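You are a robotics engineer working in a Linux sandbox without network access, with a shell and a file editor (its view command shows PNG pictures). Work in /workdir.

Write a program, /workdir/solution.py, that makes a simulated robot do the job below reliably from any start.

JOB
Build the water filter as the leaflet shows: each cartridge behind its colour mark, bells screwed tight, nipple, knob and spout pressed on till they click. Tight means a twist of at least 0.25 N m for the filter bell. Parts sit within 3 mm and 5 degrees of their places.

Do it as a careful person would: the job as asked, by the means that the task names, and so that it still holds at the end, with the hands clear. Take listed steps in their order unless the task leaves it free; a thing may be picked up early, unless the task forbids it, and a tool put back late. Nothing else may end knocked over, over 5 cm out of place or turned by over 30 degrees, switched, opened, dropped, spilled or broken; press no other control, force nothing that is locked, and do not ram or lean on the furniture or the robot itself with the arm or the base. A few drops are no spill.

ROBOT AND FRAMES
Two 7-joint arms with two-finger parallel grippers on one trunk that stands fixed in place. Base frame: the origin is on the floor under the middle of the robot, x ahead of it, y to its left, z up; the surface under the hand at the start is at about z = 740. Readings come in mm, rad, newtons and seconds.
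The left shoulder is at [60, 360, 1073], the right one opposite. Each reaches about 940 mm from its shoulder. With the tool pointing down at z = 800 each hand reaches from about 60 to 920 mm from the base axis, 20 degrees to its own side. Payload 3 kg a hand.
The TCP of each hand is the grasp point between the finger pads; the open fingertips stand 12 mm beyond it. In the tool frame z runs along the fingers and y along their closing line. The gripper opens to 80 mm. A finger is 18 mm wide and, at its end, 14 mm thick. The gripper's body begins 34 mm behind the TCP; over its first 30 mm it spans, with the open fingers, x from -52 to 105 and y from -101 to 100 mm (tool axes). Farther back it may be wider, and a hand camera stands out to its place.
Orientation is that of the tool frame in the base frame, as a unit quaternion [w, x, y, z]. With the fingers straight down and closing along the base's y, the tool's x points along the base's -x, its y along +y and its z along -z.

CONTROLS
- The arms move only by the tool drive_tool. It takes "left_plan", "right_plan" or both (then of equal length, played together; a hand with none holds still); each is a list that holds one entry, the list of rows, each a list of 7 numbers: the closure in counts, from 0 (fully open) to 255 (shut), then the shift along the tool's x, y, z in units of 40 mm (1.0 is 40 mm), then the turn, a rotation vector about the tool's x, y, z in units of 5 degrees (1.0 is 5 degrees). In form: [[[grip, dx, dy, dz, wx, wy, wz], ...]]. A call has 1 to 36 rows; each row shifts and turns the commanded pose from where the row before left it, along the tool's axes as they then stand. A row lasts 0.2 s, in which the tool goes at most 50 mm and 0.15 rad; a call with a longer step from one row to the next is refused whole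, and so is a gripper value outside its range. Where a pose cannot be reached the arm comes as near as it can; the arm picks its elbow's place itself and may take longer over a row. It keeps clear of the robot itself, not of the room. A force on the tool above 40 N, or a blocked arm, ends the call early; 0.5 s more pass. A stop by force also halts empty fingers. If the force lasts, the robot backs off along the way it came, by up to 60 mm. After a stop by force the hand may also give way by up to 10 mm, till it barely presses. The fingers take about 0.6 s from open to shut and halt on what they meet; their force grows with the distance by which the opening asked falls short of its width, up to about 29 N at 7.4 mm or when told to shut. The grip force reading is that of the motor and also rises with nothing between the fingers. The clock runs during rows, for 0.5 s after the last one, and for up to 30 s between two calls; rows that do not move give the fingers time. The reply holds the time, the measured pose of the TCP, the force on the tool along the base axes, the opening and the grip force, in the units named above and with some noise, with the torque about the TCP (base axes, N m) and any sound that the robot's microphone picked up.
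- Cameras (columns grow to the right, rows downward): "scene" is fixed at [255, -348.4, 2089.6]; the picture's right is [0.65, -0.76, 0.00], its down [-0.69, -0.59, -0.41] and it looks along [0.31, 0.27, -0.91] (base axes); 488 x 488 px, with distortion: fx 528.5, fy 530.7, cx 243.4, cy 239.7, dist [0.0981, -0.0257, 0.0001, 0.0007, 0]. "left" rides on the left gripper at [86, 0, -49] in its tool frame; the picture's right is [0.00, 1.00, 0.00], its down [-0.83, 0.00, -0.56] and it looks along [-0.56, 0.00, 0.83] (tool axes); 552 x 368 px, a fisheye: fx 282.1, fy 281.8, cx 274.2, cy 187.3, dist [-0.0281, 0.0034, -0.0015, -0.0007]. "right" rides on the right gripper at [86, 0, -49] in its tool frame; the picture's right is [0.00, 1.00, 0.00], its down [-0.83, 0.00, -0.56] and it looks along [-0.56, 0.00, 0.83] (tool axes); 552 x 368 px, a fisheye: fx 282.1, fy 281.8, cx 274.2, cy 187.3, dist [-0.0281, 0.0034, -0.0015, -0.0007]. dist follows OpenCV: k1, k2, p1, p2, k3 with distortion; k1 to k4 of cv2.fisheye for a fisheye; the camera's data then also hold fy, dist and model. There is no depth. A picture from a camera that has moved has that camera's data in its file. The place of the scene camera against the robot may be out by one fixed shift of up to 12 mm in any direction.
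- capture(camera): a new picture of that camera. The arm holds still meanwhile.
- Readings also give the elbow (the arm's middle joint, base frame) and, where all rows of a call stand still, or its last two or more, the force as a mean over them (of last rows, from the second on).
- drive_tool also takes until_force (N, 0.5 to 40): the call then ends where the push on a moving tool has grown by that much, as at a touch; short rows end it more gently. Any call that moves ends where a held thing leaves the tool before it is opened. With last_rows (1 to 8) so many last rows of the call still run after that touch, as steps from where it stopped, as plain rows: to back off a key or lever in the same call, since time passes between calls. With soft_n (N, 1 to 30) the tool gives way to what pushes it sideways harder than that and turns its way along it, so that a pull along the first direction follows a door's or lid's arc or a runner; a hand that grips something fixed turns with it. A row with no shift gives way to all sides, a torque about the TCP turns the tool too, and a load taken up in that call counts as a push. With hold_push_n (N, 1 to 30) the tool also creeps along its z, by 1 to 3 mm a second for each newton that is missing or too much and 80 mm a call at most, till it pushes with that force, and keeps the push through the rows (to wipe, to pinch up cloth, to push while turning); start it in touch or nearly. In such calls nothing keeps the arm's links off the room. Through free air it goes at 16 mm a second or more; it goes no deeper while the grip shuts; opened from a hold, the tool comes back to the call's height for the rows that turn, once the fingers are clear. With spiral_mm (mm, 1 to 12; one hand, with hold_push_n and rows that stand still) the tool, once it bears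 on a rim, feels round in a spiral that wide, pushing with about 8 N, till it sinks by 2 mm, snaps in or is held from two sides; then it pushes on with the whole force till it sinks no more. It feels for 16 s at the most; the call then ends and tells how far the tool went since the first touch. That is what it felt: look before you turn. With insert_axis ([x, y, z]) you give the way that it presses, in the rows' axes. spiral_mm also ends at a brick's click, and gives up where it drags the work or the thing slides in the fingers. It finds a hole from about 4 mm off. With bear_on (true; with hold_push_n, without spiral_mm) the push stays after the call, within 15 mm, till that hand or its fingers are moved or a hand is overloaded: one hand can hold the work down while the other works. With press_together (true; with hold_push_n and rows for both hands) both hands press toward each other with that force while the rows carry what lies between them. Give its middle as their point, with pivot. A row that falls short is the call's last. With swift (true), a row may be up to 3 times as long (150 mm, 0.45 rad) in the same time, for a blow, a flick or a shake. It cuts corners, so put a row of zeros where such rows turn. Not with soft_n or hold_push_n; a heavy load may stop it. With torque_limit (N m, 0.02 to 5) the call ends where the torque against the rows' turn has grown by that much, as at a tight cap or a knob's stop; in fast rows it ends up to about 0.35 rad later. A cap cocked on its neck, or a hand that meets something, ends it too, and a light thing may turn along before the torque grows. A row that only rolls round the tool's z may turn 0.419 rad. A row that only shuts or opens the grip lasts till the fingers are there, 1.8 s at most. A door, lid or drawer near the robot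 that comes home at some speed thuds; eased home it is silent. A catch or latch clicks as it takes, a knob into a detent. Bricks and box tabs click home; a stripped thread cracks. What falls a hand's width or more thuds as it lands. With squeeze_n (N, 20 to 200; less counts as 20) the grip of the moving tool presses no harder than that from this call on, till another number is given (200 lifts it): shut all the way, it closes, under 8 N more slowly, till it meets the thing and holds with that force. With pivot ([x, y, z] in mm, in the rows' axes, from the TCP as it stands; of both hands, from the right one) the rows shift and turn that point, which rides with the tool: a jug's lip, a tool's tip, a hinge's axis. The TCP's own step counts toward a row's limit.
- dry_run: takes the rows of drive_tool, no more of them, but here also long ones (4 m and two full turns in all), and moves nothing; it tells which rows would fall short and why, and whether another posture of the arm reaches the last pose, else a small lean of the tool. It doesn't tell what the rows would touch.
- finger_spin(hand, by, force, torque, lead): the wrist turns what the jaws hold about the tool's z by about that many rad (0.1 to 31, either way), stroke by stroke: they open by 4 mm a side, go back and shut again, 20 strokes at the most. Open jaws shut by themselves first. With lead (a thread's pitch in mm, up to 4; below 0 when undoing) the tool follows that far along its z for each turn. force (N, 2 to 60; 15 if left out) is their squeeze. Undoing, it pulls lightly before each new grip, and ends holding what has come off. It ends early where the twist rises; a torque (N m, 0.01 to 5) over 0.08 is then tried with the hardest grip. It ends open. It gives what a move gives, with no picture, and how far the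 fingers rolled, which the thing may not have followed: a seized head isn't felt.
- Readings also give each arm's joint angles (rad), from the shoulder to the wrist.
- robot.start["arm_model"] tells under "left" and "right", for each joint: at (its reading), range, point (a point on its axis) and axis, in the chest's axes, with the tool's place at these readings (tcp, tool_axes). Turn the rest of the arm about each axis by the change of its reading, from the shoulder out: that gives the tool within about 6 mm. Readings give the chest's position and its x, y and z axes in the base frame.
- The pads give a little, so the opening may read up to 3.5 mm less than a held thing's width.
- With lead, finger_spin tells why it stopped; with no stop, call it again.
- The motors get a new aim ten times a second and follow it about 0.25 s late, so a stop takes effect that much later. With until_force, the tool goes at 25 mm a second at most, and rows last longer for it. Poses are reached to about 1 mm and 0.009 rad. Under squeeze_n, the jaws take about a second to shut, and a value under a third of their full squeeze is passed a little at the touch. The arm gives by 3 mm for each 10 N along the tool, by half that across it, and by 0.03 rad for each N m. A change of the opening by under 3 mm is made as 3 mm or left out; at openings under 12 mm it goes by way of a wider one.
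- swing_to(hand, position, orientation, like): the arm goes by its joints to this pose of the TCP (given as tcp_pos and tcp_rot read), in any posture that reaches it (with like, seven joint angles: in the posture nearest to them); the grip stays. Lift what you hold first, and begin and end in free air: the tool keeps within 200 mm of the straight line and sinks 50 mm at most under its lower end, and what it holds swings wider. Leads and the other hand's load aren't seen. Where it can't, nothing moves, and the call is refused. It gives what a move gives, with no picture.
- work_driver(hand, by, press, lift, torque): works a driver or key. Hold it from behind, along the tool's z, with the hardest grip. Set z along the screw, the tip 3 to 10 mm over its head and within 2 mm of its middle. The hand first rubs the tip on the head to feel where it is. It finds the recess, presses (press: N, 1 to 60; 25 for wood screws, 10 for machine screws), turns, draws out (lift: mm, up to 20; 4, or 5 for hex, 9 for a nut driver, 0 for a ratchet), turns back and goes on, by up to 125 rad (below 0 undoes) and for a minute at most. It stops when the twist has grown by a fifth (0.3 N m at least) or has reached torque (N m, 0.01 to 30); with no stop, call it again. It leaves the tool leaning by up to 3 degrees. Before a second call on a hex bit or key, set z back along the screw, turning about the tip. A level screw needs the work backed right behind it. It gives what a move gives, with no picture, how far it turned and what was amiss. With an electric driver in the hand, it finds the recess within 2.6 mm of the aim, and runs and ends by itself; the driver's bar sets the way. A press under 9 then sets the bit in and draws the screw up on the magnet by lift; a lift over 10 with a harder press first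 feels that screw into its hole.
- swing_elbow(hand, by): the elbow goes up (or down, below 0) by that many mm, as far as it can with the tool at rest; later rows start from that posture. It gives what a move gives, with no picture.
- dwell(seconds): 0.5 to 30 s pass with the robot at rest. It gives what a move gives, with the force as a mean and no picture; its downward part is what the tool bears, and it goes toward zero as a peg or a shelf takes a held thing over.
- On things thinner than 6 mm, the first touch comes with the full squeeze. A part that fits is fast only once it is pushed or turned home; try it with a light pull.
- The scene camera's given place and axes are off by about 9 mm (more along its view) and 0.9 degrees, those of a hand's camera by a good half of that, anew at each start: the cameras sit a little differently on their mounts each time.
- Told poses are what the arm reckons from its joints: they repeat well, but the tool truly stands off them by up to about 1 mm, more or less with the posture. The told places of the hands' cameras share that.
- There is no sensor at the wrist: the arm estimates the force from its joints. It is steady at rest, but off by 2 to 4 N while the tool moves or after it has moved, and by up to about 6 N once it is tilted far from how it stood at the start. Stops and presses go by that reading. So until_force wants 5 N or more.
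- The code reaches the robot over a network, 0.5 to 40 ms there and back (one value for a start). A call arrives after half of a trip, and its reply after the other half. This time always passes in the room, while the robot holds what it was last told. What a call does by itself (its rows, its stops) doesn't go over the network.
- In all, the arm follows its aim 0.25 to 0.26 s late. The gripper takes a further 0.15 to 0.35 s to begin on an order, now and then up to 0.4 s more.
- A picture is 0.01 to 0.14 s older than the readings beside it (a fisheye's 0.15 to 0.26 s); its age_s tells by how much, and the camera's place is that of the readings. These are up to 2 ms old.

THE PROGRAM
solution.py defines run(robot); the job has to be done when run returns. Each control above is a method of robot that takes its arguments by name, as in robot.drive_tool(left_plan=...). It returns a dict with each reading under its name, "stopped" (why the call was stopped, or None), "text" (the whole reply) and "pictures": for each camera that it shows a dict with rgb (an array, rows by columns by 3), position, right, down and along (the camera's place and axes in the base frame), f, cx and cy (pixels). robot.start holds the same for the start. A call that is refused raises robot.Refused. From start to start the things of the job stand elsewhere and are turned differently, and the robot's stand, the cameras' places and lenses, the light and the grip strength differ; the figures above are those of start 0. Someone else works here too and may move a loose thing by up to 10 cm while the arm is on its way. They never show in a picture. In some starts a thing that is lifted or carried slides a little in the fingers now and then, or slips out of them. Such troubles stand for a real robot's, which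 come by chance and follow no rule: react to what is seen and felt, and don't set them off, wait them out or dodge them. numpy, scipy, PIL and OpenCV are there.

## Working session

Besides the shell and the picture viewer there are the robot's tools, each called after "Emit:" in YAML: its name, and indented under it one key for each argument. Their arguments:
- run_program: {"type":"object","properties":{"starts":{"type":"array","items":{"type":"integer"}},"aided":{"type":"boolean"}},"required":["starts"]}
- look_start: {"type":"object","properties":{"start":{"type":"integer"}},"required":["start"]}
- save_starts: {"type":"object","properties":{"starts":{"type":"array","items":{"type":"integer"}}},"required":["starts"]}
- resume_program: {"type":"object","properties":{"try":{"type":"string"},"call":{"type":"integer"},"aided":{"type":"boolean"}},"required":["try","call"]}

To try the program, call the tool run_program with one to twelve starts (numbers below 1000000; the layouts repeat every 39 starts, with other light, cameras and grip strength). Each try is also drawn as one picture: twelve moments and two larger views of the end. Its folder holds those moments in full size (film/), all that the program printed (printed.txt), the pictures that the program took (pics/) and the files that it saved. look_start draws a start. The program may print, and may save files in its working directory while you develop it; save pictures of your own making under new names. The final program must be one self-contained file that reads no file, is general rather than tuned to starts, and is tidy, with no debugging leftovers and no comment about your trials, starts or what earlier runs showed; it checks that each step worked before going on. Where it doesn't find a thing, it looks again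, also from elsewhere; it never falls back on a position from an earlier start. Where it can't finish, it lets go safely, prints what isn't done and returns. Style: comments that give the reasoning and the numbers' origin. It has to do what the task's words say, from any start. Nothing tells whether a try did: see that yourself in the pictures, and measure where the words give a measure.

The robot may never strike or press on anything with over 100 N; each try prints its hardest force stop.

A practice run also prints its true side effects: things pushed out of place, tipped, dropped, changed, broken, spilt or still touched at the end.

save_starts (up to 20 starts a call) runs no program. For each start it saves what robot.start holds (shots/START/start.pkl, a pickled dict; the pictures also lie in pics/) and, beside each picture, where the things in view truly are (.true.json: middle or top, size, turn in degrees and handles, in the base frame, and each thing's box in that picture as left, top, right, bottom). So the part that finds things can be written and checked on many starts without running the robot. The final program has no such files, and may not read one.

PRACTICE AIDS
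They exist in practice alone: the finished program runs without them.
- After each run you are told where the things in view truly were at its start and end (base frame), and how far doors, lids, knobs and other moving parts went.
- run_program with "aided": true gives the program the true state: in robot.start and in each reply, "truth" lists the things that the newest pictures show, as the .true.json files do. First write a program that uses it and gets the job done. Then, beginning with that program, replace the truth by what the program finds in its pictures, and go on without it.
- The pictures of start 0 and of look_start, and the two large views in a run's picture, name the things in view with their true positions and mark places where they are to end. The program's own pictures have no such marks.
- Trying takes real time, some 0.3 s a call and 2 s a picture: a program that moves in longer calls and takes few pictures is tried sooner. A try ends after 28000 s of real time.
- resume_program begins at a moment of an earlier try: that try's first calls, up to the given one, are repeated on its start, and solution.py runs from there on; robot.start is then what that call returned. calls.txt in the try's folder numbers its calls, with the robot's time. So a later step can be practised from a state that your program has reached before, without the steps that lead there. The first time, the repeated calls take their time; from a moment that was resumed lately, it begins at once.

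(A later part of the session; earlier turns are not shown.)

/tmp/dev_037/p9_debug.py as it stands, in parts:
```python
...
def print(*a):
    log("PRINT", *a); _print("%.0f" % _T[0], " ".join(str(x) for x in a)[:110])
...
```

```bash
cd /workdir && cat dev/p1_head.py dev/p2_shapes.py dev/p4_kit.py
```

```text
"""Builds the water filter: seal rings, cartridges, bells, then nipple, knob and spout.

Things are found with the hand cameras, by laying the outline of each part's known shape
over the edges in the picture. Lengths are in mm, angles in degrees, poses are 4 x 4 matrices.
"""
import re
from collections import namedtuple
from dataclasses import dataclass, field, replace
from functools import cached_property

import cv2
import numpy as np
from scipy.ndimage import gaussian_filter
from scipy.spatial.transform import Rotation


# ---------------------------------------------------------------- geometry

def frame(origin=(0, 0, 0), axes=np.eye(3)):
    pose = np.eye(4)
    pose[:3, :3], pose[:3, 3] = axes, origin
    return pose


def turn(rotvec):
    return Rotation.from_rotvec(rotvec, degrees=True).as_matrix()


def upright(x, y, z, yaw=0.0):
    return frame((x, y, z), turn([0, 0, yaw]))


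def apply(pose, points):
    return np.asarray(points, float) @ pose[:3, :3].T + pose[:3, 3]


def inverse(pose):
    return frame(-pose[:3, :3].T @ pose[:3, 3], pose[:3, :3].T)


def nudge(pose, twist, pivot):
    """The pose shifted by twist[:3] and turned by twist[3:] about the point pivot."""
    return frame(pivot + twist[:3], turn(twist[3:])) @ frame(-np.asarray(pivot)) @ pose


def rotvec_of(pose):
    return Rotation.from_matrix(pose[:3, :3]).as_rotvec(degrees=True)


def at_height(pose, z):
    return frame((pose[0, 3], pose[1, 3], z), pose[:3, :3])


def raised(pose, rise):
    return frame((0, 0, rise)) @ pose


def lean_of(pose):
    return np.degrees(np.arccos(np.clip(pose[2, 2], -1, 1)))


def yaw_of(pose):
    return np.degrees(np.arctan2(pose[1, 0], pose[0, 0]))


def unit(v):
    return v / (np.linalg.norm(v, axis=-1, keepdims=True) + 1e-9)


def gap(a, b):
    """Distance between two points as seen from above."""
    return float(np.hypot(a[0] - b[0], a[1] - b[1]))


# ---------------------------------------------------------------- shapes

# An upright cylinder of a part. The letters in `edges` tell which of its edges show well:
# s its two sides, f the near half of its foot, n and b the near and the back half of its top
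# rim; with o it is opaque and hides what lies behind it.
Drum = namedtuple("Drum", "r low high edges x y", defaults=(0.0, 0.0))
# A spot of colour at height z, r from the axis (x, y) on the side that faces the camera.
Spot = namedtuple("Spot", "colour r z x y", defaults=(0.0, 0.0))
TUBE_R = 5.0


@dataclass
class Shape:
    """A part about the middle of its foot: drums, straight edges, the middle line of a bent
    tube, and spots of colour that tell it from things of a like outline."""
    drums: list
    spots: list = field(default_factory=list)
    lines: list = field(default_factory=list)
    tube: list = field(default_factory=list)

    def outline(self, eye):
        """Points on the edges that show from `eye` (own frame), and the edges' directions."""
        spacing = np.linalg.norm(eye) / 90      # about 3 px
        pieces = [segment(a, b, spacing) for a, b in self.lines]
        for d in self.drums:
            facing = np.arctan2(eye[1] - d.y, eye[0] - d.x)
            side = np.arccos(min(1.0, d.r / (gap(eye, (d.x, d.y)) + 1e-9)))
            if "s" in d.edges and side > 0.3:
                for a in (facing - side, facing + side):
                    x, y = d.x + d.r * np.cos(a), d.y + d.r * np.sin(a)
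                    pieces.append(segment((x, y, d.low), (x, y, d.high), spacing))
            if "f" in d.edges:
                pieces.append(arc(d, d.low, facing, side, spacing))
            if "n" in d.edges:
                pieces.append(arc(d, d.high, facing, side, spacing))
            if "b" in d.edges and eye[2] > d.high:
                pieces.append(arc(d, d.high, facing + np.pi, np.pi - side, spacing))
        for a, b in zip(self.tube, self.tube[1:]):
            middle, along = segment(a, b, 1.5 * spacing)
            across = np.cross(along, unit(middle - eye))
            clear = np.linalg.norm(across, axis=1) > 0.4    # a tube seen end on has no sides
            pieces += [((middle + s * TUBE_R * unit(across))[clear], along[clear]) for s in (-1, 1)]
        points, along = (np.vstack(column) for column in zip(*pieces))
        seen = ~self.hides(points, eye, -0.4)    # shrunk, so that it does not hide its own edges
        return points[seen], along[seen]

    def posts(self, pose):
        """The shape as upright posts for the hand to stay clear of: rows of x, y, top, radius."""
        tops = [(d.x, d.y, d.high, d.r) for d in self.drums] + [(x, y, z + TUBE_R, TUBE_R) for x, y, z in self.tube]
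        return np.c_[apply(pose, np.array(tops)[:, :3]), np.array(tops)[:, 3]]

    def solid(self, margin):
        """The shape, grown, as something that hides but has no edges to go by."""
        drums = [Drum(d.r + margin, d.low - margin, d.high + margin, "o", d.x, d.y) for d in self.drums]
        return Shape(drums, tube=self.tube)

    def hides(self, points, eye, margin):
        """Which of the points lie behind this shape, grown by `margin` (all in its own frame)."""
        ray = eye - points
        rise = np.where(np.abs(ray[:, 2]) < 1e-6, 1e-6, ray[:, 2])
        hidden = np.zeros(len(points), bool)
        for d in self.drums:
            if "o" in d.edges:
                ends = (np.array([[d.low - margin], [d.high + margin]]) - points[:, 2]) / rise
                first, last = np.maximum(ends.min(0), 0), np.minimum(ends.max(0), 1)
                to_axis = np.array([d.x, d.y]) - points[:, :2]
                t = (to_axis * ray[:, :2]).sum(1) / ((ray[:, :2] ** 2).sum(1) + 1e-9)
                miss = to_axis - np.clip(t, first, last)[:, None] * ray[:, :2]
                hidden |= (first < last) & (np.linalg.norm(miss, axis=1) < d.r + margin)
        for a, b in zip(self.tube, self.tube[1:]):
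            for centre in segment(a, b, 4.0)[0]:
                t = np.clip(((centre - points) * ray).sum(1) / (ray ** 2).sum(1), 0, 1)
                hidden |= np.linalg.norm(points + t[:, None] * ray - centre, axis=1) < TUBE_R + margin
        return hidden


def fractions(length, spacing):
    n = int(np.ceil(length / spacing))
    return (np.arange(n) + 0.5) / max(n, 1)


def segment(a, b, spacing):
    a, b = np.array(a, float), np.array(b, float)
    t = fractions(np.linalg.norm(b - a), spacing)
    return a + t[:, None] * (b - a), np.tile(unit(b - a), (len(t), 1))


def arc(drum, z, middle, half, spacing):
    a = middle + half * (2 * fractions(2 * half * drum.r, spacing) - 1)
    c, s = np.cos(a), np.sin(a)
    return (np.stack([drum.x + drum.r * c, drum.y + drum.r * s, z + 0 * a], 1),
            np.stack([-s, c, 0 * a], 1))



# ---------------------------------------------------------------- the kit
# The sizes are the kit's own, measured off its parts. The base's frame lies on the table under
# its middle, x along the row of necks from IN to OUT, y toward its back.

TABLE = 740.0
CLEAR = TABLE + 185     # hands and loads cross at this height, 25 mm over a mounted bell
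DECK = 34.0     # the base's top face
THREAD = 45.0   # a bell's foot where it comes to rest on the neck's thread
NECKS = [(-86, 24), (0, 24), (86, 24)]
INLET, VALVE, OUTLET = (-112.3, -42.9), (43.1, -42.9), (112.3, -42.9)
MARKS = [(x - 30, -65, 19) for x, _ in NECKS]   # the colour marks on the front label

BASE = Shape(
    drums=[Drum(*d, *at) for at in NECKS for d in ((23.3, DECK, 48, "sfbo"), (19.6, 48, 48, "nb"), (6.5, 48, 56, "so"))]
    + [Drum(*d, *at) for at in (INLET, OUTLET) for d in ((10.8, DECK, 48, "sfbo"), (6, 48, 48, "nb"))]
    + [Drum(9.8, DECK, 40.8, "sfbo", *VALVE), Drum(3.8, 41, 51, "so", *VALVE)],
    spots=[Spot("blue", 9, 40, *INLET), Spot("blue", 9, 40, *OUTLET), Spot("blue", 8, 38, *VALVE)],
    lines=[((-129, y, DECK), (129, y, DECK)) for y in (-64.9, 62.9)]
    + [((x, -60, DECK), (x, 58, DECK)) for x in (-133.7, 133.7)])

# The two rails that the rings lie across, about the middle of a ring.
RAILS = Shape([], lines=[((-45, y, 0), (45, y, 0)) for y in (-17.5, -12.5, 12.5, 17.5)])


@dataclass(eq=False)
class Part:
    name: str
    shape: Shape
    count: int
    rest: float         # its foot above the table, in the tray
    entry: float        # its foot above the table where it meets the rim of its place
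    seat: float         # its foot above the table once it is home
    hold: float         # the fingertips' lowest point above its foot
    width: float        # the opening that the jaws read on it
    opening: float      # the opening that leaves room round it and beside its neighbours
    tilt: float = 0.0   # the least lean of the hand toward the robot
    sag: float = 0.0    # how far it leans toward its own x, in the tray
    turns: range = range(1)     # the headings to search, for a part that is not round

    @property
    def is_round(self):
        return len(self.turns) == 1

    @property
    def height(self):
        return self.shape.posts(np.eye(4))[:, 2].max()

    def resting(self, x, y, heading):
        return upright(x, y, TABLE + self.rest, heading) @ frame(axes=turn([0, self.sag, 0]))


def cartridge(colour):
    shape = Shape([Drum(17.9, 0, 96.6, "sfbo"), Drum(7.3, 96.6, 96.6, "nb")],
                  [Spot(colour, 18, z) for z in (20, 40, 60, 80)])
    return Part(f"{colour} cartridge", shape, 1, rest=4, entry=58, seat=DECK, hold=69, width=35.4, opening=56)


def swan_neck():
    """The spout's middle line: up the stem, round two bends, down to the mouth (along +x)."""
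    quarter = np.radians(np.linspace(0, 90, 7))
    return ([(0, 0, 36.4)] + [(30.9 * (1 - np.cos(a)), 0, 108.5 + 30.9 * np.sin(a)) for a in quarter]
            + [(43.9 + 18.3 * np.sin(a), 0, 121.1 + 18.3 * np.cos(a)) for a in quarter] + [(62.2, 0, 103)])


RING = Part("seal ring", Shape([Drum(28.6, 0.2, 3.8, "sfb"), Drum(25.2, 0.2, 0.2, "b"), Drum(25.2, 3.8, 3.8, "n")],
                               [Spot("dark", 27.5, 3), Spot("dark", -26, 3)]),
            3, rest=12, entry=48, seat=DECK, hold=-1.5, width=5.3, opening=20, tilt=12)
CARTRIDGES = {colour: cartridge(colour) for colour in ("white", "black", "orange")}
BELL = Part("bell", Shape([Drum(28.8, 0, 16.5, "sfo"), Drum(26.4, 16.5, 16.5, "n"), Drum(26, 16, 95, "o"),
                           Drum(28.6, 95, 116.6, "sfbo"), Drum(18, 116, 122, "o")],
                          [Spot("blue", 28.8, 8), Spot("blue", 28.6, 106), Spot("blue", 0, 121)]),
            3, rest=4, entry=48, seat=38, hold=98, width=57.5, opening=72)
NIPPLE = Part("nipple", Shape([Drum(9.9, 12.2, 28.5, "sfbo"), Drum(5.2, 28.5, 49.5, "so"), Drum(4.3, 49.5, 49.5, "b")],
                              [Spot("brass", 9.9, 24), Spot("brass", 5, 38)]),
              1, rest=6, entry=48, seat=36, hold=29.5, width=9.5, opening=36, tilt=25)
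KNOB = Part("knob", Shape([Drum(13.3, 0, 21.1, "sfbo")], [Spot("blue", 13, 10), Spot("blue", 0, 21)]),
            1, rest=4, entry=53, seat=40, hold=3.5, width=26.4, opening=40, tilt=15)
SPOUT = Part("spout", Shape([Drum(9.9, 13.4, 36.4, "sfbo")], [Spot("dark", 12, 5)], tube=swan_neck()),
             1, rest=5, entry=48, seat=36, hold=94.5, width=9.5, opening=36, sag=2.5, turns=range(-30, 31, 3))
```

```bash
cd /workdir && cat dev/p3_vision.py dev/p9_debug.py dev/build.py dev/x_off.py dev/f.sh; python3 dev/build.py; ls runs | tail -5
```

```text
# ---------------------------------------------------------------- vision

# Colours go by the ratios of their channels, wide enough for any colour cast, and by their
# brightness, where 1 is that of the palest tenth of the picture.
COLOURS = {
    "blue": lambda r, g, b: (b > 1.45 * r + 0.03) & (b > 1.1 * g),
    "brass": lambda r, g, b: (b < 0.6 * r) & (g > 0.45 * r) & (g < 1.15 * r),
    "orange": lambda r, g, b: (b < 0.55 * r) & (g < 0.8 * r),
    "white": lambda r, g, b: (g > 0.42) & (b > 0.6 * r) & (np.maximum(g, b) < 1.25 * r),
    "black": lambda r, g, b: (g < 0.42) & (b > 0.5 * r - 0.03) & (np.maximum(g, b) < 1.35 * r + 0.03),
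    "dark": lambda r, g, b: (g < 0.68) & (np.maximum(g, b) < 1.22 * r + 0.03),
}

Edges = namedtuple("Edges", "view points found normals weights")
Sighting = namedtuple("Sighting", "pose score")


class View:
    """One picture of a hand's fisheye camera, with the hand's state at that moment."""

    def __init__(self, picture, tool, opening, mount):
        self.rgb = cv2.GaussianBlur(picture["rgb"].astype(np.float32), (0, 0), 0.7)
        axes = Rotation.from_matrix(np.array([picture[k] for k in ("right", "down", "along")]).T)
        self.told = frame(picture["position"], axes.as_matrix())
        self.focal = np.array([picture["f"], picture["fy"]])
        self.centre = np.array([picture["cx"], picture["cy"]])
        self.bend = [*picture["dist"][::-1], 1.0]
        self.tool, self.opening = tool, opening
        self.in_front = []      # (shape, pose) of things that may hide what is looked for
        self.set_mount(mount)

    def set_mount(self, mount):
        """`mount` is the camera's true pose in the frame of its told one."""
        self.camera = self.told @ mount
        self.eye = self.camera[:3, 3]
        # Usable: inside the lens circle and off the fingers. A finger is its tip (18 x 14 mm)
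        # and the link that flares out from it toward the gripper's body.
        self.usable = np.zeros(self.rgb.shape[:2], np.uint8)
        cv2.circle(self.usable, tuple(int(c) for c in self.centre), 290, 1, -1)
        self.usable[:3] = self.usable[-3:] = self.usable[:, :3] = self.usable[:, -3:] = 0
        for side in (-1, 1):
            for section in (((-1, 13), (15, 13), (18, -8), (-1, -8)), ((6, -6), (18, -2), (48, -34), (22, -34))):
                corners = [(x, side * (self.opening / 2 + y), z) for x in (-10, 10) for y, z in section]
                hull = cv2.convexHull(np.int32(np.round(self.project(apply(self.tool, corners)))))
                cv2.fillConvexPoly(self.usable, hull, 0)

    def project(self, points):
        p = (points - self.eye) @ self.camera[:3, :3]
        off = np.hypot(p[..., 0], p[..., 1]) + 1e-9
        angle = np.arctan2(off, p[..., 2])
        return p[..., :2] * (angle * np.polyval(self.bend, angle ** 2) / off)[..., None] * self.focal + self.centre

    def pixels(self, points):
        """Row and column indices of the points; those outside land on the unusable border."""
        uv = np.rint(self.project(points)).astype(int)
        return np.clip(uv[..., 1], 0, len(self.rgb) - 1), np.clip(uv[..., 0], 0, self.rgb.shape[1] - 1)

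    @cached_property
    def tones(self):
        return self.rgb / np.percentile(self.rgb[self.usable > 0].mean(1), 90)

    @cached_property
    def directions(self):
        """For each pixel, the doubled angle of the colour's gradient as a complex number. Its
        size nears 1 on any edge with a step of over a tenth of the brightness there."""
        gx, gy = (cv2.Sobel(self.rgb, cv2.CV_32F, *d, scale=1 / 8) for d in ((1, 0), (0, 1)))
        xx, yy, xy = (cv2.GaussianBlur((a * b).sum(2), (0, 0), 0.6) for a, b in ((gx, gx), (gy, gy), (gx, gy)))
        floor = (1.5 + 0.05 * self.rgb.mean(2)) ** 2
        return (xx - yy + 2j * xy) / (xx + yy + floor)

    def normals(self, points, along):
        tangent = unit(self.project(points + 0.1 * along) - self.project(points))
        return tangent[..., ::-1] * (-1, 1)

    def outline(self, shape, pose):
        """The shape's outline: points and directions in its own frame, and normals in the picture."""
        points, along = shape.outline(apply(inverse(pose), self.eye))
        world = apply(pose, points)
        seen = np.ones(len(points), bool)
        for other, place in self.in_front:
            if other is not shape:
                back = inverse(place)
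                seen &= ~other.solid(1.5).hides(apply(back, world), apply(back, self.eye), 0.5)
        return points[seen], along[seen], self.normals(world[seen], along[seen] @ pose[:3, :3].T)

    def agreement(self, points, normals, blur=0.0):
        """For each outline in the stack, how well the picture's edges run along it (0 to 1).
        An outline that is mostly out of view scores low."""
        at = self.pixels(points)
        usable = self.usable[at]
        directions = gaussian_filter(self.directions, blur)[at]
        agree = (directions * (normals[..., 0] - 1j * normals[..., 1]) ** 2).real
        return (agree * usable).sum(1) / np.maximum(usable.sum(1), max(0.5 * points.shape[1], 12))

    def scores(self, shape, pose, shifts):
        points, _, normals = self.outline(shape, pose)
        return self.agreement(apply(pose, points) + np.asarray(shifts)[:, None], normals)

    def score(self, shape, pose):
        return float(self.scores(shape, pose, [(0, 0, 0)])[0])

    def coloured(self, shape, pose, shifts):
        """For each shift of the pose: do most of the shape's spots in view have their colour?"""
        right, seen = np.zeros((2, len(shifts)))
        for spot in shape.spots:
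            axis = apply(pose, (spot.x, spot.y, spot.z)) + shifts
            toward = self.eye - axis
            at = self.pixels(axis + spot.r * unit(toward - np.outer(toward @ pose[:3, 2], pose[:3, 2])))
            right += COLOURS[spot.colour](*self.tones[at].T) * self.usable[at]
            seen += self.usable[at]
        return right >= 0.7 * np.maximum(seen, min(1, len(shape.spots)))

    def grid(self, point, *ranges):
        """Shifts within the given ranges of x, y and z, about 1.3 px apart as seen at the point."""
        step = 1.3 * np.linalg.norm(point - self.eye) / self.focal[0]
        ticks = [np.arange(np.ceil(low / step), high / step + 0.01) * step for low, high in ranges]
        return np.stack(np.meshgrid(*ticks), -1).reshape(-1, 3)

    def scan(self, shape, poses, shifts, also=()):
        """Sightings of the shape at any of the poses under any of the shifts, the best first.
        The score is the mean of this view and of those in `also`."""
        hits = []
        for pose in poses:
            likely = shifts[self.coloured(shape, pose, shifts)]
            # The outline changes little within 40 mm, so one serves each tile of that size.
            tiles, member = np.unique(np.rint(likely / 40) * 40, axis=0, return_inverse=True)
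            for i, tile in enumerate(tiles):
                inside = likely[member.ravel() == i]
                scores = np.mean([view.scores(shape, frame(tile) @ pose, inside - tile) for view in (self, *also)], 0)
                hits.append(Sighting(frame(inside[scores.argmax()]) @ pose, float(scores.max())))
        best = []
        for hit in sorted(hits, key=lambda h: -h.score):
            if all(gap(hit.pose[:3, 3], b.pose[:3, 3]) > 25 for b in best):
                best.append(hit)
        return best

    def search(self, shape, guess, reach, turns=(0,), rises=(0,), also=()):
        """Scans within `reach` of the guess, turned about the vertical and raised as listed."""
        poses = [nudge(guess, np.array([0, 0, rise, 0, 0, angle]), guess[:3, 3]) for angle in turns for rise in rises]
        return self.scan(shape, poses, self.grid(guess[:3, 3], (-reach, reach), (-reach, reach), (0, 0)), also)

    def match(self, shape, pose, span):
        """Finds, across each point of the outline, the edge that lies within `span` px."""
        points, _, normals = self.outline(shape, pose)
        world = apply(pose, points)
        keep = self.usable[self.pixels(world)] > 0
        if not keep.any():
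            return Edges(self, points[keep], normals[keep], normals[keep], np.zeros(0))
        points, normals, uv = points[keep], normals[keep], self.project(world[keep])
        steps = np.arange(-span - 0.75, span + 0.76, 0.25)
        profile = 0
        for aside in (-1, 0, 1):
            at = uv[:, None] + steps[:, None] * normals[:, None] + aside * normals[:, None, ::-1] * [1, -1]
            profile = profile + cv2.remap(self.rgb, np.float32(at), None, cv2.INTER_CUBIC) / 3
        slope = np.linalg.norm(profile[:, 4:] - profile[:, :-4], axis=2)
        before, peak, after, steps = slope[:, :-2], slope[:, 1:-1], slope[:, 2:], steps[3:-3]
        strength = peak / (1.5 + 0.05 * profile.mean((1, 2)))[:, None]
        merit = np.sqrt(strength) * np.exp(-0.5 * (steps / span) ** 2) * (peak >= before) * (peak > after)
        pick = np.arange(len(uv)), merit.argmax(1)
        vertex = (before - after)[pick] / np.minimum((before - 2 * peak + after)[pick], -1e-6)
        offset = steps[pick[1]] + 0.125 * np.clip(vertex, -1, 1)
        weights = np.clip(strength[pick] / 2 - 0.2, 0, 1) * (merit[pick] > 0)
        return Edges(self, points, uv + offset[:, None] * normals, normals, weights)


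def hunt(views, shape, pose, hinge, low, high):
    """The pose that fits best among those shifted along and turned about the axes of `hinge`
    within these bounds. That is too many for a grid, so the best of some random draws are
    scattered afresh, ever more finely, on ever sharper edges."""
    chance, low, high = np.random.default_rng(0), np.array(low), np.array(high)
    local = inverse(hinge) @ pose
    outlines = [view.outline(shape, pose)[:2] for view in views]
    twists = chance.uniform(low, high, (10000, 6))
    for scatter in (0.1, 0.07, 0.05, 0.035, 0.025, 0.015, 0.01, 0.0):
        axes = (hinge[:3, :3] @ turn(twists[:, 3:])).transpose(0, 2, 1)
        origins = apply(hinge, twists[:, None, :3])
        scores = 0
        for view, (points, along) in zip(views, outlines):
            world = apply(local, points) @ axes + origins
            scores = scores + view.agreement(world, view.normals(world, along @ local[:3, :3].T @ axes), 30 * scatter)
        best = twists[np.argsort(-scores)[:40]]
        twists = np.clip(chance.normal(best.repeat(30, 0), scatter * (high - low)), low, high)
    return hinge @ frame(best[0, :3], turn(best[0, 3:])) @ local


def fit(views, shape, pose, slack, pivot=(0, 0, 0), expected=None):
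    """Refines a pose on the edges of all the views, and scores it in the last of them. `slack`
    tells how far the shape's point `pivot` may plausibly lie off the expected pose (by default
    the given one) along the shape's x, y and z, and how far it may be turned about them."""
    expected = pose if expected is None else expected
    for span in (3, 2, 1.5):
        pose = solve([view.match(shape, pose, span) for view in views], pose, expected, slack, pivot, span)[0]
    return Sighting(pose, views[-1].score(shape, pose))


def solve(matches, pose, expected, slack, pivot, span, mount=None):
    """Gauss-Newton on the distances (px) between outline and edges, with Cauchy weights against
    stray edges. If a camera mount is given, it is solved for as well. Returns pose and mount."""
    sigma = np.r_[np.maximum(slack, 1e-3), (10, 10, 10, 1, 1, 1) if mount is not None else np.full(6, 1e-3)]
    prior = np.kron(np.eye(4), expected[:3, :3].T) / sigma[:, None]
    for scale in np.array([3, 1.5, 1, 1]) * max(0.35, span / 5):
        centre = apply(pose, pivot)
        drift = np.r_[centre - apply(expected, pivot), rotvec_of(pose @ inverse(expected)), np.zeros(6)]
        rows, errors = [prior], [prior @ drift]
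        for view, points, found, normals, weights in matches:
            world = apply(pose, points)
            uv = view.project(world)
            error = ((uv - found) * normals).sum(1)
            slope = np.stack([((view.project(world + 0.01 * e) - uv) * normals).sum(1) * 100 for e in np.eye(3)], 1)
            axes = view.camera[:3, :3]
            row = np.hstack([slope, np.radians(np.cross(world - centre, slope)),
                             -slope @ axes, -np.radians(np.cross(world - view.eye, slope)) @ axes])
            trust = weights / np.sqrt(1 + (error / scale) ** 2)
            rows.append(row * trust[:, None])
            errors.append(error * trust)
        step = -np.linalg.lstsq(np.vstack(rows), np.concatenate(errors), rcond=None)[0]
        pose = nudge(pose, step[:6], centre)
        if mount is not None:
            mount = mount @ frame(step[6:9], turn(step[9:]))
            for edges in matches:
                edges.view.set_mount(mount)
    return pose, mount


# ================================================================ DEBUG (development only)
import pickle, time, traceback
np.set_printoptions(suppress=True, precision=2, linewidth=220)
_LOG = open("log.txt", "w"); _T = [0.0]; _N = [0]; _FITS = []; _VIEWS = {}; _JOB = []
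def log(*a):
    _LOG.write("%6.1f " % _T[0] + " ".join(str(x) for x in a) + "\n"); _LOG.flush()
_print = print
def print(*a):
    log("PRINT", *a); _print("%.0f" % _T[0], " ".join(str(x) for x in a)[:110])
_note = Hand.note
def note(self, r):
    _note(self, r); _T[0] = r["time_s"]; h = self.side
    extra = [l[:230] for l in r["text"].split("\n") if l and not l.startswith(("left_", "right_", "left joints", "right joints", "chest", "time", "stops so"))]
    aim = getattr(self, "aim", self.pose)
    log("  #%d" % _N[0], h[0], self.pose[:3, 3], "hd%.0f tl%.0f" % (np.degrees(np.arctan2(-self.pose[0, 1], self.pose[1, 1])), 180 - lean_of(self.pose)),
        "e", self.pose[:3, 3] - aim[:3, 3], rotvec_of(self.pose @ inverse(aim)), "F", r.get(h + "_mean force", r[h + "_wrist_force"]), "o", self.opening, "g", r[h + "_grasp_force"], extra or "")
    return r
Hand.note = note
class Spy:
    def __init__(s, robot): s.r = robot; s.start = robot.start; s.Refused = robot.Refused; s.last = None
    def __getattr__(s, n):
        def f(**k):
            _N[0] += 1; s.last = getattr(s.r, n)(**k); return s.last
        return f
_look = Hand.look
def look(self):
    v = _look(self); r = self.robot.last; v.n = _N[0]; v.truth = r.get("truth") or []
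    pic = dict(r["pictures"][self.side]); pic["rgb"] = cv2.imencode(".jpg", pic["rgb"], [1, 98])[1]
    _VIEWS[v.n] = dict(pic=pic, tool=v.tool, opening=v.opening, mount=self.mount, side=self.side, truth=v.truth, t=_T[0]); return v
Hand.look = look
_NAMES = {BASE.drums[0]: "base", CARTRIDGES["white"].shape.drums[0]: "cartridge", **{p.shape.drums[0]: p.name.split()[-1] for p in (RING, BELL, KNOB, NIPPLE, SPOUT)}}
_fit = fit
def fit(views, shape, pose, slack, pivot=(0, 0, 0), expected=None):
    s = _fit(views, shape, pose, slack, pivot, expected); v = views[-1]
    name = _NAMES[shape.drums[0]]
    c = apply(s.pose, {"ring": (0, 0, 2), "cartridge": (0, 0, 48), "bell": (0, 0, 60), "knob": (0, 0, 11), "base": (0, 0, 29), "nipple": (0, 0, 24), "spout": (29, 0, 72)}[name])
    T = sorted((t for t in v.truth if name in t["name"]), key=lambda t: np.linalg.norm(c - t["centre"]))
    e = inverse(pose if expected is None else expected) @ s.pose
    log("     fit", name, "v%d" % v.n, "sc %.2f" % s.score, s.pose[:3, 3], "lean", s.pose[:2, 2] * 57.3, "yaw %.1f" % yaw_of(s.pose), "vs exp", e[:3, 3], rotvec_of(e),
        *(("| err", c - T[0]["centre"], "tilt", T[0]["tilt"], "yaw", T[0]["yaw"]) if T else ()))
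    _FITS.append(dict(n=v.n, name=name, shape=([tuple(d) for d in shape.drums], shape.lines, shape.tube), pose=s.pose, guess=pose, expected=expected, score=s.score,
                      front=[(([tuple(d) for d in o.drums], o.lines, o.tube), p) for o, p in v.in_front if o is not shape]))
    return s
_attempt = Job.attempt
def attempt(self, name, action):
    if SKIP and name.startswith(tuple(SKIP)): return True
    if STOP and name.startswith(STOP): raise KeyboardInterrupt
    log("STEP", name, "call", _N[0], "STATE", repr(dict(base=self.base if self.base is None else self.base.round(5).tolist(), mounts=[h.mount.round(5).tolist() for h in self.kit],
        trays=[self.trays[h].round(1).tolist() for h in self.kit if h in self.trays], marks=self.marks, stock=[[(p.name, q.round(3).tolist()) for p, q in self.stock.get(h, [])] for h in self.kit], mounted=[(p.name, at, z) for (p, at), z in self.mounted.items()], closure=[h.closure for h in self.kit])))
    return _attempt(self, name, action) or GO_ON
Job.attempt = attempt
_init = Job.__init__
def init(self, robot):
    _init(self, robot)
    if STATE:
        self.base = np.array(STATE["base"]); self.base_lost = False; self.marks = STATE["marks"]; P = {p.name: p for k in self.kit.values() for p in k}; self.mounted = {(P[m[0]], m[1]): m[2] if len(m) > 2 else P[m[0]].seat for m in STATE["mounted"]}
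        for h, st in zip(self.kit, STATE["stock"]): self.stock[h] = [({p.name: p for p in self.kit[h]}[n], np.array(q)) for n, q in st]
        for h, m, t, c in zip(self.kit, STATE["mounts"], STATE["trays"], STATE["closure"]): h.mount = np.array(m); self.trays[h] = np.array(t); h.closure = c
Job.__init__ = init
_run = run
def run(robot):
    spy = Spy(robot)
    if STATE: spy.start = robot.dwell(seconds=0.5)
    try: _run(spy)
    except KeyboardInterrupt: pass
    except Exception: log(traceback.format_exc()); _print(traceback.format_exc()[-600:])
    pickle.dump(dict(views=_VIEWS, fits=_FITS), open("debug.pkl", "wb")); _print("end %.0f s, %d calls" % (_T[0], _N[0]))
"""build.py [debug] [stop=NAME] [from=RUN:STEP] [extra=FILE]"""
import sys,re,glob
D='/workdir/dev/'; a=dict((x.split('=',1)+[1])[:2] for x in sys.argv[1:])
src=''.join(open(f).read() for f in sorted(glob.glob(D+'p[1-6]_*.py')))
if a:
    state=skip=None
    if 'from' in a:
        run,step=a['from'].split(':'); skip=[]
        for l in open(glob.glob(f'/workdir/runs/{run}/log.txt')[0]):
            m=re.match(r'\s*[\d.]+ STEP (.*) call (\d+) STATE (.*)',l)
            if m:
                if m[1].startswith(step): state=m[3]; print('resume at call',m[2]); break
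                skip.append(m[1])
    if 'skip' in a: skip=(skip or [])+a['skip'].split(',')
    src+=f"\nSTATE = {state}\nSKIP = {skip}\nSTOP = {a.get('stop')!r}\nGO_ON = {'goon' in a}\nATTEMPTS = {a.get('attempts','ATTEMPTS')}\n"
    if 'extra' in a: src+=open(D+a['extra']).read()
    src+=open(D+'p9_debug.py').read()
compile(src,'s','exec'); open('/workdir/solution.py','w').write(src); print(len(src.split('\n')),'lines')

_press = Job.press_on
def press_on(self, hand, part, at):
    _b = self.bring
    def bring(*a):
        _b(*a)
        ang = self.robot.start["left_tcp_pos"][0] * 7 + len(part.name)
        log("OFFSET", 2.8 * np.cos(ang), 2.8 * np.sin(ang))
        hand.move(frame((2.8 * np.cos(ang), 2.8 * np.sin(ang), 0)) @ hand.aim)
    self.bring = bring
    try: _press(self, hand, part, at)
    finally: del self.bring
Job.press_on = press_on
#!/bin/bash
# f.sh RUN t0 t1 [regex] : compact log
awk -v a=$2 -v b=$3 '$1+0>=a && $1+0<=b' /workdir/runs/$1/log.txt | sed 's/ STATE .*//; s/  */ /g; s/\[ /[/g; s/ \]/]/g; s/ e \[[^]]*\] \[[^]]*\]//; s/stopped in row \([0-9]*\) ([a-z]* hand): the force on the tool changed.*/TOUCH row \1/' | grep -E "${4:-.}" | cut -c1-${W:-200}
1127 lines
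037_start1087
038_start1078
038_start1083
039_start1083
040_start1083
```

```bash
cd /workdir && ls runs/037_start1083 runs/038_start1083 runs/039_start1083 runs/040_start1083; sed -n '360,395p' runs/037_start1083/calls.txt | cut -c1-220; cat runs/039_start1083/printed.txt | cut -c1-400 | head -30; cat runs/040_start1083/printed.txt | cut -c1-400| head -30
```

```text
runs/037_start1083:
calls.txt
film
film.png
pics
printed.txt
solution.py

runs/038_start1083:
calls.txt
debug.pkl
film
film.png
log.txt
pics
printed.txt
solution.py

runs/039_start1083:
calls.txt
film
film.png
pics
printed.txt
solution.py

runs/040_start1083:
calls.txt
film
film.png
pics
printed.txt
solution.py
360 783.4 s capture
361 794.0 s drive_tool
362 798.2 s drive_tool
363 798.2 s capture
364 799.4 s drive_tool
365 803.0 s drive_tool
366 803.0 s capture
367 804.4 s drive_tool
368 806.4 s drive_tool
369 810.7 s drive_tool
370 810.8 s capture
371 812.9 s drive_tool
372 812.9 s capture
373 814.3 s drive_tool
374 816.9 s drive_tool
375 834.9 s drive_tool
376 836.2 s drive_tool
377 837.2 s drive_tool
378 839.4 s drive_tool
379 840.8 s drive_tool
380 842.5 s drive_tool
381 842.5 s capture
382 845.0 s drive_tool
383 845.0 s capture
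384 848.1 s drive_tool
385 848.2 s capture
386 850.4 s drive_tool
387 850.5 s capture
388 852.8 s drive_tool
389 852.9 s capture
390 855.9 s drive_tool
391 856.0 s capture
392 858.6 s drive_tool
time_s: 816.9
left_tcp_pos: [481.3, 379.6, 1061.2]
left_tcp_rot: [-0.003, 0.001, 1.0, 0.002]
left_wrist_force: [-0.3, -0.9, -0.2]
left_moment: [0.13, -0.11, 0.07]
left_opening: 36.0
left_grasp_force: 0.0
left_joint angles: [-0.089, -0.368, 0.042, 2.485, 0.012, 1.03, -0.058]
left_elbow: [24.1, 353.0, 1396.9]
right_tcp_pos: [594.9, -183.5, 893.1]
right_tcp_rot: [0.002, -0.173, 0.985, -0.001]
right_wrist_force: [0.4, 1.4, 0.3]
right_moment: [-0.03, -0.1, -0.04]
right_opening: 9.2
right_grasp_force: 39.7
right_joint angles: [0.201, 0.302, 0.119, 2.175, -0.061, 0.665, 0.014]
right_elbow: [226.9, -316.0, 1349.8]
right joints allow a turn about the tool's z of: [2.793, -4.189]
chest position: [-0.0, 0.1, 1073.0]
chest axes: [[1.0, 0.0, 0.0], [0.0, 1.0, 0.0], [0.0, 0.0, 1.0]]
stopped in row 11 (right hand): the force on the tool changed by as much as was asked; the commanded pose now lies on the row's line, as far along as the tool got
{'name': 'filter base', 'centre': [637.0, -71.0, 769.0], 'yaw': -89.0, 'tilt': 0, 'foot_top_z': [740.0, 798.0]}
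{'name': 'swan spout', 'centre': [565.0, -184.0, 860.0], 'yaw': -91.0, 'tilt': 1, 'foot_top_z': [787.0, 932.0]}
time_s: 834.9
left_tcp_pos: [481.0, 379.6, 1061.3]
left_tcp_rot: [-0.002, 0.001, 1.0, 0.003]
left_wrist_force: [0.1, -0.8, -0.4]
left_mean force: [-0.26, -0.56, 0.16]
left_moment: [0.11, 0.07, -0.03]
left_opening: 36.0
left_grasp_force: 0.1
left_joint angles: [-0.089, -0.368, 0.042, 2.485, 0.012, 1.03, -0.058]
left_elbow: [24.2, 353.1, 1397.0]
right_tcp_pos: [589.0, -182.7, 881.0]
right_tcp_rot: [0.001, -0.175, 0.985, -0.008]
right_wrist_force: [0.4, -2.1, 8.2]
right_mean force: [0.64, 1.45, 7.05]
right_moment: [-0.36, -0.05, -0.05]
right_opening: 9.2
right_grasp_force: 39.9
right_joint angles: [0.213, 0.316, 0.113, 2.194, -0.086, 0.635, 0.038]
right_elbow: [229.9, -314.0, 1348.3]
right joints allow a turn about the tool's z of: [2.793, -4.189]
the right tool went since the first touch: [-5.0, 0.8, -1.7]
chest position: [-0.2, 0.1, 1073.0]
chest axes: [[1.0, 0.0, 0.0002], [0.0, 1.0, 0.0], [-0.0002, 0.0, 1.0]]
{'name': 'filter base', 'centre': [637.0, -71.0, 769.0], 'yaw': -89.0, 'tilt': 0, 'foot_top_z': [740.0, 798.0]}
{'name': 'swan spout', 'centre': [563.0, -191.0, 847.0], 'yaw': -75.0, 'tilt': 4, 'foot_top_z': [773.0, 921.0]}
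```

```bash
cd /workdir && grep -l "spiral\|felt" runs/03[46]*/log.txt | head -20; for r in $(ls -d runs/03[46]_*); do grep -n -i "spiral\|first touch" $r/log.txt | cut -c1-420 | sed "s|^|$(basename $r) |"; done
```

```text
034_start1056 342: 660.8   #283 l [623.9  93.6 820.5] hd-25 tl24 e [  2.3  -1.8 -10.6] [-0.21 -0.44 -0.03] F [-0.13, 0.87, 7.49] o 10.2 g 39.9 ['the left tool went since the first touch: [1.9, -0.9, -10.5]', 'stopped in row 3 (left hand): it sank and bears again, or is held from two sides; the commanded pose is now the measured one']
034_start1062 181: 277.2   #153 l [730.5 -68.5 857.1] hd-32 tl4 e [ -3.5   1.4 -11.8] [-0.33 -0.74 -0.03] F [0.17, -0.31, 7.1] o 35.6 g 42.6 ['the left tool went since the first touch: [-3.9, 1.7, 0.7]', 'stopped in row 3 (left hand): it sank and bears again, or is held from two sides; the commanded pose is now the measured one']
036_start1067 439: 861.1   #385 r [ 621.3 -140.5  881.4] hd17 tl1 e [  3.6   3.4 -10.7] [-0.1   0.68 -0.11] F [-0.66, -0.71, 6.16] o 9.3 g 40.1 ['the right tool went since the first touch: [2.9, 2.8, -10.7]', 'stopped in row 3 (right hand): it sank and bears again, or is held from two sides; the commanded pose is now the measured one']
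```

```bash
cd /workdir && cp solution.py /tmp/solution_clean_037.py && cat > solution.py <<'EOF'
def run(robot):
    def show(r):
        print(r["right_tcp_pos"], r["right_tcp_rot"], r["right_wrist_force"], r["right_moment"], r["right_opening"], r["stopped"])
        t = robot.capture(camera="right").get("truth") or []
        print([x for x in t if "spout" in x["name"] or "base" in x["name"]])
    show(robot.dwell(seconds=0.5))
    for i in range(3):
        show(robot.drive_tool(right_plan=[[[255, 0, 0, 0, 0, 0, 0.25]] * 4 + [[255, 0, 0, 0, 0, 0, 0]] * 2], torque_limit=0.3))
    show(robot.drive_tool(right_plan=[[[140, 0, 0, 0, 0, 0, 0]]]))
EOF
```

```text
(no output)
```

Emit:
resume_program:
  try: "037_start1083"
  call: 377
  aided: true

```text
start 1083: the program ran to its end; ended at 847 s after 10 calls; force stops 0; side effects: none; picture: runs/041_start1083/film.png
truly, at the start (base frame, mm): filter base middle [636.0, -72.0, 769.0], turned -89.0 degrees; seal ring middle [612.0, 340.0, 754.0], turned -102.0 degrees; sediment cartridge middle [778.0, 215.0, 792.0], turned -102.0 degrees; seal ring middle [594.0, 254.0, 754.0], turned -102.0 degrees; carbon cartridge middle [760.0, 129.0, 792.0], turned -102.0 degrees; seal ring middle [576.0, 168.0, 754.0], turned -102.0 degrees; ceramic cartridge middle [796.0, 301.0, 792.0], turned -102.0 degrees; filter bell middle [748.0, -303.0, 804.0], turned -86.0 degrees; filter bell middle [754.0, -391.0, 804.0], turned -86.0 degrees; filter bell middle [760.0, -478.0, 804.0], turned -86.0 degrees; hose nipple middle [675.0, 166.0, 770.0], turned -102.0 degrees; swan spout middle [603.0, -453.0, 817.0], turned 4.0 degrees; tap knob middle [575.0, -333.0, 755.0], turned -86.0 degrees; aluminium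 tray middle [690.0, 234.0, 749.0], turned -102.0 degrees; baking tray middle [669.0, -396.0, 749.0], turned -86.0 degrees
truly, at the end (base frame, mm): filter base middle [635.0, -71.0, 769.0], turned -90.0 degrees; seal ring middle [659.0, -157.0, 776.0], turned -138.0 degrees; sediment cartridge middle [660.0, 15.0, 822.0], turned -122.0 degrees; seal ring middle [659.0, -72.0, 776.0], turned -129.0 degrees; carbon cartridge middle [659.0, -71.0, 822.0], turned -106.0 degrees; seal ring middle [659.0, 14.0, 776.0], turned -114.0 degrees; ceramic cartridge middle [660.0, -157.0, 822.0], turned -160.0 degrees; filter bell middle [659.0, 15.0, 838.0], turned -92.0 degrees; filter bell middle [659.0, -71.0, 838.0], turned -45.0 degrees; filter bell middle [659.0, -157.0, 838.0], turned -52.0 degrees; hose nipple middle [592.0, 41.0, 800.0], turned -117.0 degrees; swan spout middle [564.0, -191.0, 848.0], turned -75.0 degrees; tap knob middle [592.0, -114.0, 791.0], turned -81.0 degrees; baking tray middle [669.0, -396.0, 749.0], turned -86.0 degrees; filter leaflet middle [956.0, -84.0, 873.0], turned -90.0 degrees; aluminium tray middle [690.0, 234.0, 749.0], turned -102.0 degrees
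[591.9, -182.9, 880.1] [0.003, -0.174, 0.985, -0.004] [9.3, -2.4, 5.5] [-0.1, 0.14, -0.05] 9.2 None
[{'name': 'filter base', 'centre': [636.0, -71.0, 769.0], 'size': [270.0, 130.0, 58.0], 'yaw': -90.0, 'tilt': 0, 'foot_top_z': [740.0, 799.0]}, {'name': 'swan spout', 'centre': [564.0, -191.0, 847.0], 'size': [20.0, 78.0, 143.0], 'yaw': -75.0, 'tilt': 2, 'foot_top_z': [774.0, 920.0]}]
[591.9, -183.0, 880.0] [0.006, -0.133, 0.991, -0.004] [9.4, -2.8, 5.1] [-0.01, 0.13, -0.04] 9.2 None
[{'name': 'filter base', 'centre': [636.0, -71.0, 769.0], 'size': [270.0, 130.0, 58.0], 'yaw': -90.0, 'tilt': 0, 'foot_top_z': [740.0, 798.0]}, {'name': 'swan spout', 'centre': [564.0, -191.0, 847.0], 'size': [20.0, 78.0, 143.0], 'yaw': -75.0, 'tilt': 1, 'foot_top_z': [775.0, 920.0]}]
[591.5, -183.2, 880.0] [0.005, -0.088, 0.996, -0.004] [8.5, -2.6, 5.8] [-0.04, -0.04, 0.07] 9.2 None
[{'name': 'filter base', 'centre': [636.0, -71.0, 769.0], 'size': [270.0, 130.0, 58.0], 'yaw': -90.0, 'tilt': 0, 'foot_top_z': [740.0, 798.0]}, {'name': 'swan spout', 'centre': [564.0, -191.0, 847.0], 'size': [20.0, 78.0, 143.0], 'yaw': -75.0, 'tilt': 1, 'foot_top_z': [775.0, 920.0]}]
[591.4, -183.2, 879.9] [0.004, -0.044, 0.999, -0.003] [5.2, -3.7, 7.0] [0.04, 0.02, 0.15] 9.2 None
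[{'name': 'filter base', 'centre': [636.0, -71.0, 769.0], 'size': [270.0, 130.0, 58.0], 'yaw': -90.0, 'tilt': 0, 'foot_top_z': [740.0, 798.0]}, {'name': 'swan spout', 'centre': [564.0, -191.0, 847.0], 'size': [20.0, 78.0, 143.0], 'yaw': -75.0, 'tilt': 1, 'foot_top_z': [775.0, 920.0]}]
[592.0, -183.9, 879.9] [0.003, -0.044, 0.999, -0.001] [-0.9, 1.4, -0.5] [-0.05, 0.04, 0.02] 36.4 None
[{'name': 'filter base', 'centre': [635.0, -71.0, 769.0], 'size': [270.0, 130.0, 58.0], 'yaw': -90.0, 'tilt': 0, 'foot_top_z': [740.0, 798.0]}, {'name': 'swan spout', 'centre': [564.0, -191.0, 848.0], 'size': [20.0, 78.0, 143.0], 'yaw': -75.0, 'tilt': 0, 'foot_top_z': [776.0, 920.0]}]
```

```bash
cd /workdir && cp /tmp/solution_clean_037.py solution.py; for r in runs/036_start106[4-9] runs/036_start107*; do echo == $r; awk '/STEP nipple/{f=1} f' $r/log.txt | sed 's/ STATE .*//; s/  */ /g; s/\[ /[/g; s/ \]/]/g; s/ e \[[^]]*\] \[[^]]*\]//; s/stopped in row \([0-9]*\) ([a-z]* hand): the force on the tool changed[^'"'"']*/TOUCH row \1/' | grep -B1 -E "heard" | cut -c1-170 | grep -v '^--'; done | head -70
```

```text
== runs/036_start1065
 733.8 #320 l [695.9 32.5 821.3] hd-28 tl26 F [-3.52, 0.89, 16.39] o 10.3 g 33.5 
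 735.1 #321 l [695.1 32.9 819.6] hd-28 tl26 F [-5.39, 2.46, 19.03] o 10.3 g 33.7 ['heard: snap']
 794.6 #350 r [693.5 -123.7 797.9] hd1 tl15 F [-5.2, 0.34, 16.36] o 25.8 g 33.6 
 796.0 #351 r [693.1 -123.7 797.] hd1 tl15 F [-5.98, -0.25, 18.73] o 25.8 g 34.2 ['heard: snap']
 855.9 #379 r [695.4 -192.2 881.6] hd20 tl1 F [-1.9, -1.01, 17.6] o 9.1 g 33.9 
 857.2 #380 r [694.4 -192. 880.8] hd20 tl1 F [-5.62, -1.37, 20.14] o 9.1 g 33.6 ['heard: snap']
== runs/036_start1066
 726.3 #321 l [719.4 130.5 820.8] hd-19 tl26 F [-3.85, 0.13, 19.28] o 9.9 g 37.5 
 727.6 #322 l [718.6 130.6 819.6] hd-19 tl26 F [-7.43, 1.72, 20.4] o 9.9 g 37.1 ['heard: snap']
 784.9 #352 r [720.2 -24.8 798.1] hd2 tl16 F [-2.99, -2.11, 15.67] o 26.0 g 37.3 
 786.2 #353 r [720.3 -25.2 797.4] hd2 tl15 F [-6.18, -4.87, 17.44] o 26.0 g 36.8 ['heard: snap']
 843.0 #381 r [719.7 -94.3 883.] hd19 tl0 F [-2.58, -0.11, 11.37] o 9.2 g 36.8 
 844.4 #382 r [719.2 -94.2 881.9] hd19 tl0 F [-6.48, -0.97, 14.43] o 9.2 g 36.6 ['heard: snap']
== runs/036_start1067
 743.1 #329 l [627.8 83.6 821.5] hd-26 tl26 F [-2.35, 1.48, 17.02] o 9.9 g 40.2 
 744.4 #330 l [627.4 83.7 819.9] hd-26 tl26 F [-5.44, 3.36, 19.17] o 9.9 g 40.1 ['heard: snap']
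 801.8 #359 r [622.3 -72.7 798.] hd-3 tl15 F [-3.52, -2.62, 14.73] o 26.0 g 40.2 
 803.1 #360 r [622.1 -73.1 796.9] hd-3 tl15 F [-5.14, -3.18, 17.28] o 26.0 g 40.3 ['heard: snap']
 865.1 #388 r [622. -140.3 880.8] hd17 tl1 F [-2.86, -1.54, 12.71] o 9.3 g 39.9 
 866.5 #389 r [620.8 -141.2 879.8] hd17 tl0 F [-10.12, -5.17, 15.66] o 9.3 g 39.8 ['heard: snap']
== runs/036_start1068
 709.0 #324 l [610.3 88.7 821.] hd-26 tl25 F [-4.29, 2.04, 18.32] o 10.2 g 30.2 
 710.3 #325 l [609.9 88.9 819.9] hd-26 tl26 F [-6.06, 2.99, 20.41] o 10.2 g 29.5 ['heard: snap']
 757.9 #354 r [593. -64.8 798.3] hd-6 tl15 F [-4.7, -3.05, 17.6] o 26.1 g 30.5 
 759.2 #355 r [592.8 -65.1 797.2] hd-6 tl15 F [-3.46, -2.48, 19.27] o 26.1 g 30.0 ['heard: snap']
 807.8 #382 r [586.5 -133.4 883.1] hd13 tl0 F [-0.35, -1.34, 11.14] o 9.2 g 29.7 
 809.1 #383 r [585.6 -133.3 882.3] hd13 tl0 F [-2.83, -1.97, 14.45] o 9.2 g 29.9 ['heard: snap']
== runs/036_start1069
 753.5 #347 l [608.9 88.8 821.5] hd-27 tl25 F [-3.74, 3.33, 21.94] o 9.9 g 44.5 
 754.8 #348 l [607.9 89.6 820.5] hd-27 tl26 F [-8.0, 3.7, 23.12] o 9.9 g 43.6 ['heard: snap']
 803.3 #376 r [603. -65.7 797.9] hd-1 tl15 F [-1.97, -2.3, 11.78] o 25.8 g 43.8 
 804.6 #377 r [603.2 -65.8 796.8] hd-2 tl15 F [-3.36, -3.42, 14.51] o 25.8 g 43.4 ['heard: snap']
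 863.6 #409 r [602.3 -134.2 883.] hd19 tl0 F [-2.8, -3.64, 14.17] o 9.3 g 43.7 
 864.9 #410 r [601.7 -134.5 882.] hd19 tl0 F [-4.48, -3.46, 17.43] o 9.3 g 43.9 ['heard: snap']
== runs/036_start1070
 730.3 #335 l [692.4 137.3 821.] hd-19 tl25 F [-3.91, 1.12, 19.45] o 10.0 g 44.1 
 731.6 #336 l [691.1 137.6 819.4] hd-19 tl26 F [-8.89, 2.99, 21.77] o 10.0 g 43.9 ['heard: snap']
 807.9 #377 r [680.8 -16.8 798.8] hd-6 tl15 F [-0.13, -2.94, 14.11] o 25.7 g 43.7 
 809.2 #378 r [680.7 -17.1 797.8] hd-6 tl15 F [-1.41, -3.5, 16.24] o 25.7 g 43.7 ['heard: snap']
 860.1 #406 r [677. -85.2 881.5] hd15 tl0 F [-0.79, -1.16, 14.17] o 9.2 g 44.3 
 861.4 #407 r [676.5 -85.2 880.2] hd15 tl0 F [-4.91, -1.87, 16.85] o 9.2 g 43.6 ['heard: snap']
== runs/036_start1071
 707.8 #321 l [668.5 194.7 820.5] hd-16 tl26 F [-6.13, 0.45, 16.82] o 10.1 g 36.5 
 709.1 #322 l [667.4 194.9 819.2] hd-16 tl26 F [-9.6, 1.34, 19.48] o 10.1 g 36.0 ['heard: snap']
 760.6 #352 r [665.8 39.2 798.3] hd-1 tl15 F [-3.82, -5.7, 18.63] o 25.9 g 36.0 
 762.0 #353 r [665.7 38.7 797.3] hd-1 tl15 F [-5.12, -4.75, 20.38] o 25.9 g 35.8 ['heard: snap']
 809.4 #378 r [666.2 -29.7 882.1] hd20 tl0 F [1.09, 0.3, 14.87] o 9.3 g 36.5 
 810.8 #379 r [666. -29.7 880.9] hd19 tl0 F [0.08, -1.77, 16.68] o 9.3 g 36.0 ['heard: snap']
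== runs/036_start1072
 743.9 #334 l [679.6 87.5 820.9] hd-24 tl26 F [-4.54, 1.63, 20.04] o 10.1 g 33.2 
 745.2 #335 l [678.2 87.8 819.4] hd-24 tl26 F [-7.13, 4.49, 23.25] o 10.2 g 32.7 ['heard: snap']
 796.2 #364 r [672.2 -67.6 797.6] hd-4 tl15 F [-1.43, -3.89, 13.96] o 26.0 g 32.7 
 797.6 #365 r [672.1 -67.5 796.6] hd-4 tl15 F [-2.97, -4.86, 16.84] o 26.0 g 33.2 ['heard: snap']
 857.1 #397 r [668.8 -134.6 893.5] hd12 tl23 F [-3.13, 0.21, 16.75] o 9.4 g 33.2 
 858.4 #398 r [669.2 -135.4 892.8] hd12 tl23 F [-5.45, -1.56, 19.48] o 9.4 g 33.0 ['heard: snap']
== runs/036_start1073
 695.8 #319 l [618.3 95. 820.1] hd-25 tl24 F [-2.45, 1.64, 20.24] o 9.9 g 36.5 
 697.1 #320 l [617.9 94.4 819.1] hd-25 tl24 F [-0.6, 2.32, 22.56] o 10.2 g 36.3 ['heard: snap']
 746.1 #349 r [617.7 -61.1 797.2] hd-2 tl15 F [-1.11, -2.74, 16.39] o 26.0 g 36.1 
 747.4 #350 r [617.6 -61.5 796.6] hd-3 tl15 F [-3.64, -4.45, 19.45] o 26.0 g 36.2 ['heard: snap']
 798.0 #378 r [618.6 -128.9 881.8] hd19 tl0 F [-3.13, -1.25, 16.98] o 9.3 g 35.9 
 799.3 #379 r [618. -129.4 880.9] hd19 tl0 F [-5.94, -2.46, 19.85] o 9.3 g 35.7 ['heard: snap']
== runs/036_start1074
 706.4 #320 l [665.7 138. 821.2] hd-20 tl25 F [-4.38, 2.56, 14.74] o 10.2 g 33.4 
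 707.8 #321 l [665.1 138.2 819.6] hd-20 tl25 F [-6.24, 2.63, 17.05] o 10.2 g 32.7 ['heard: snap']
 759.6 #350 r [670.1 -16.9 798.9] hd4 tl15 F [-1.06, -0.92, 13.15] o 26.0 g 32.7 
 761.0 #351 r [670.4 -17.2 798.2] hd4 tl15 F [-1.79, -1.66, 15.89] o 26.0 g 32.9 ['heard: snap']
 812.7 #379 r [673.3 -85.6 882.3] hd20 tl0 F [-1.94, -0.14, 13.47] o 9.3 g 33.3 
 814.0 #380 r [672.5 -85.8 881.3] hd20 tl0 F [-5.57, -2.45, 16.15] o 9.3 g 33.1 ['heard: snap']
```

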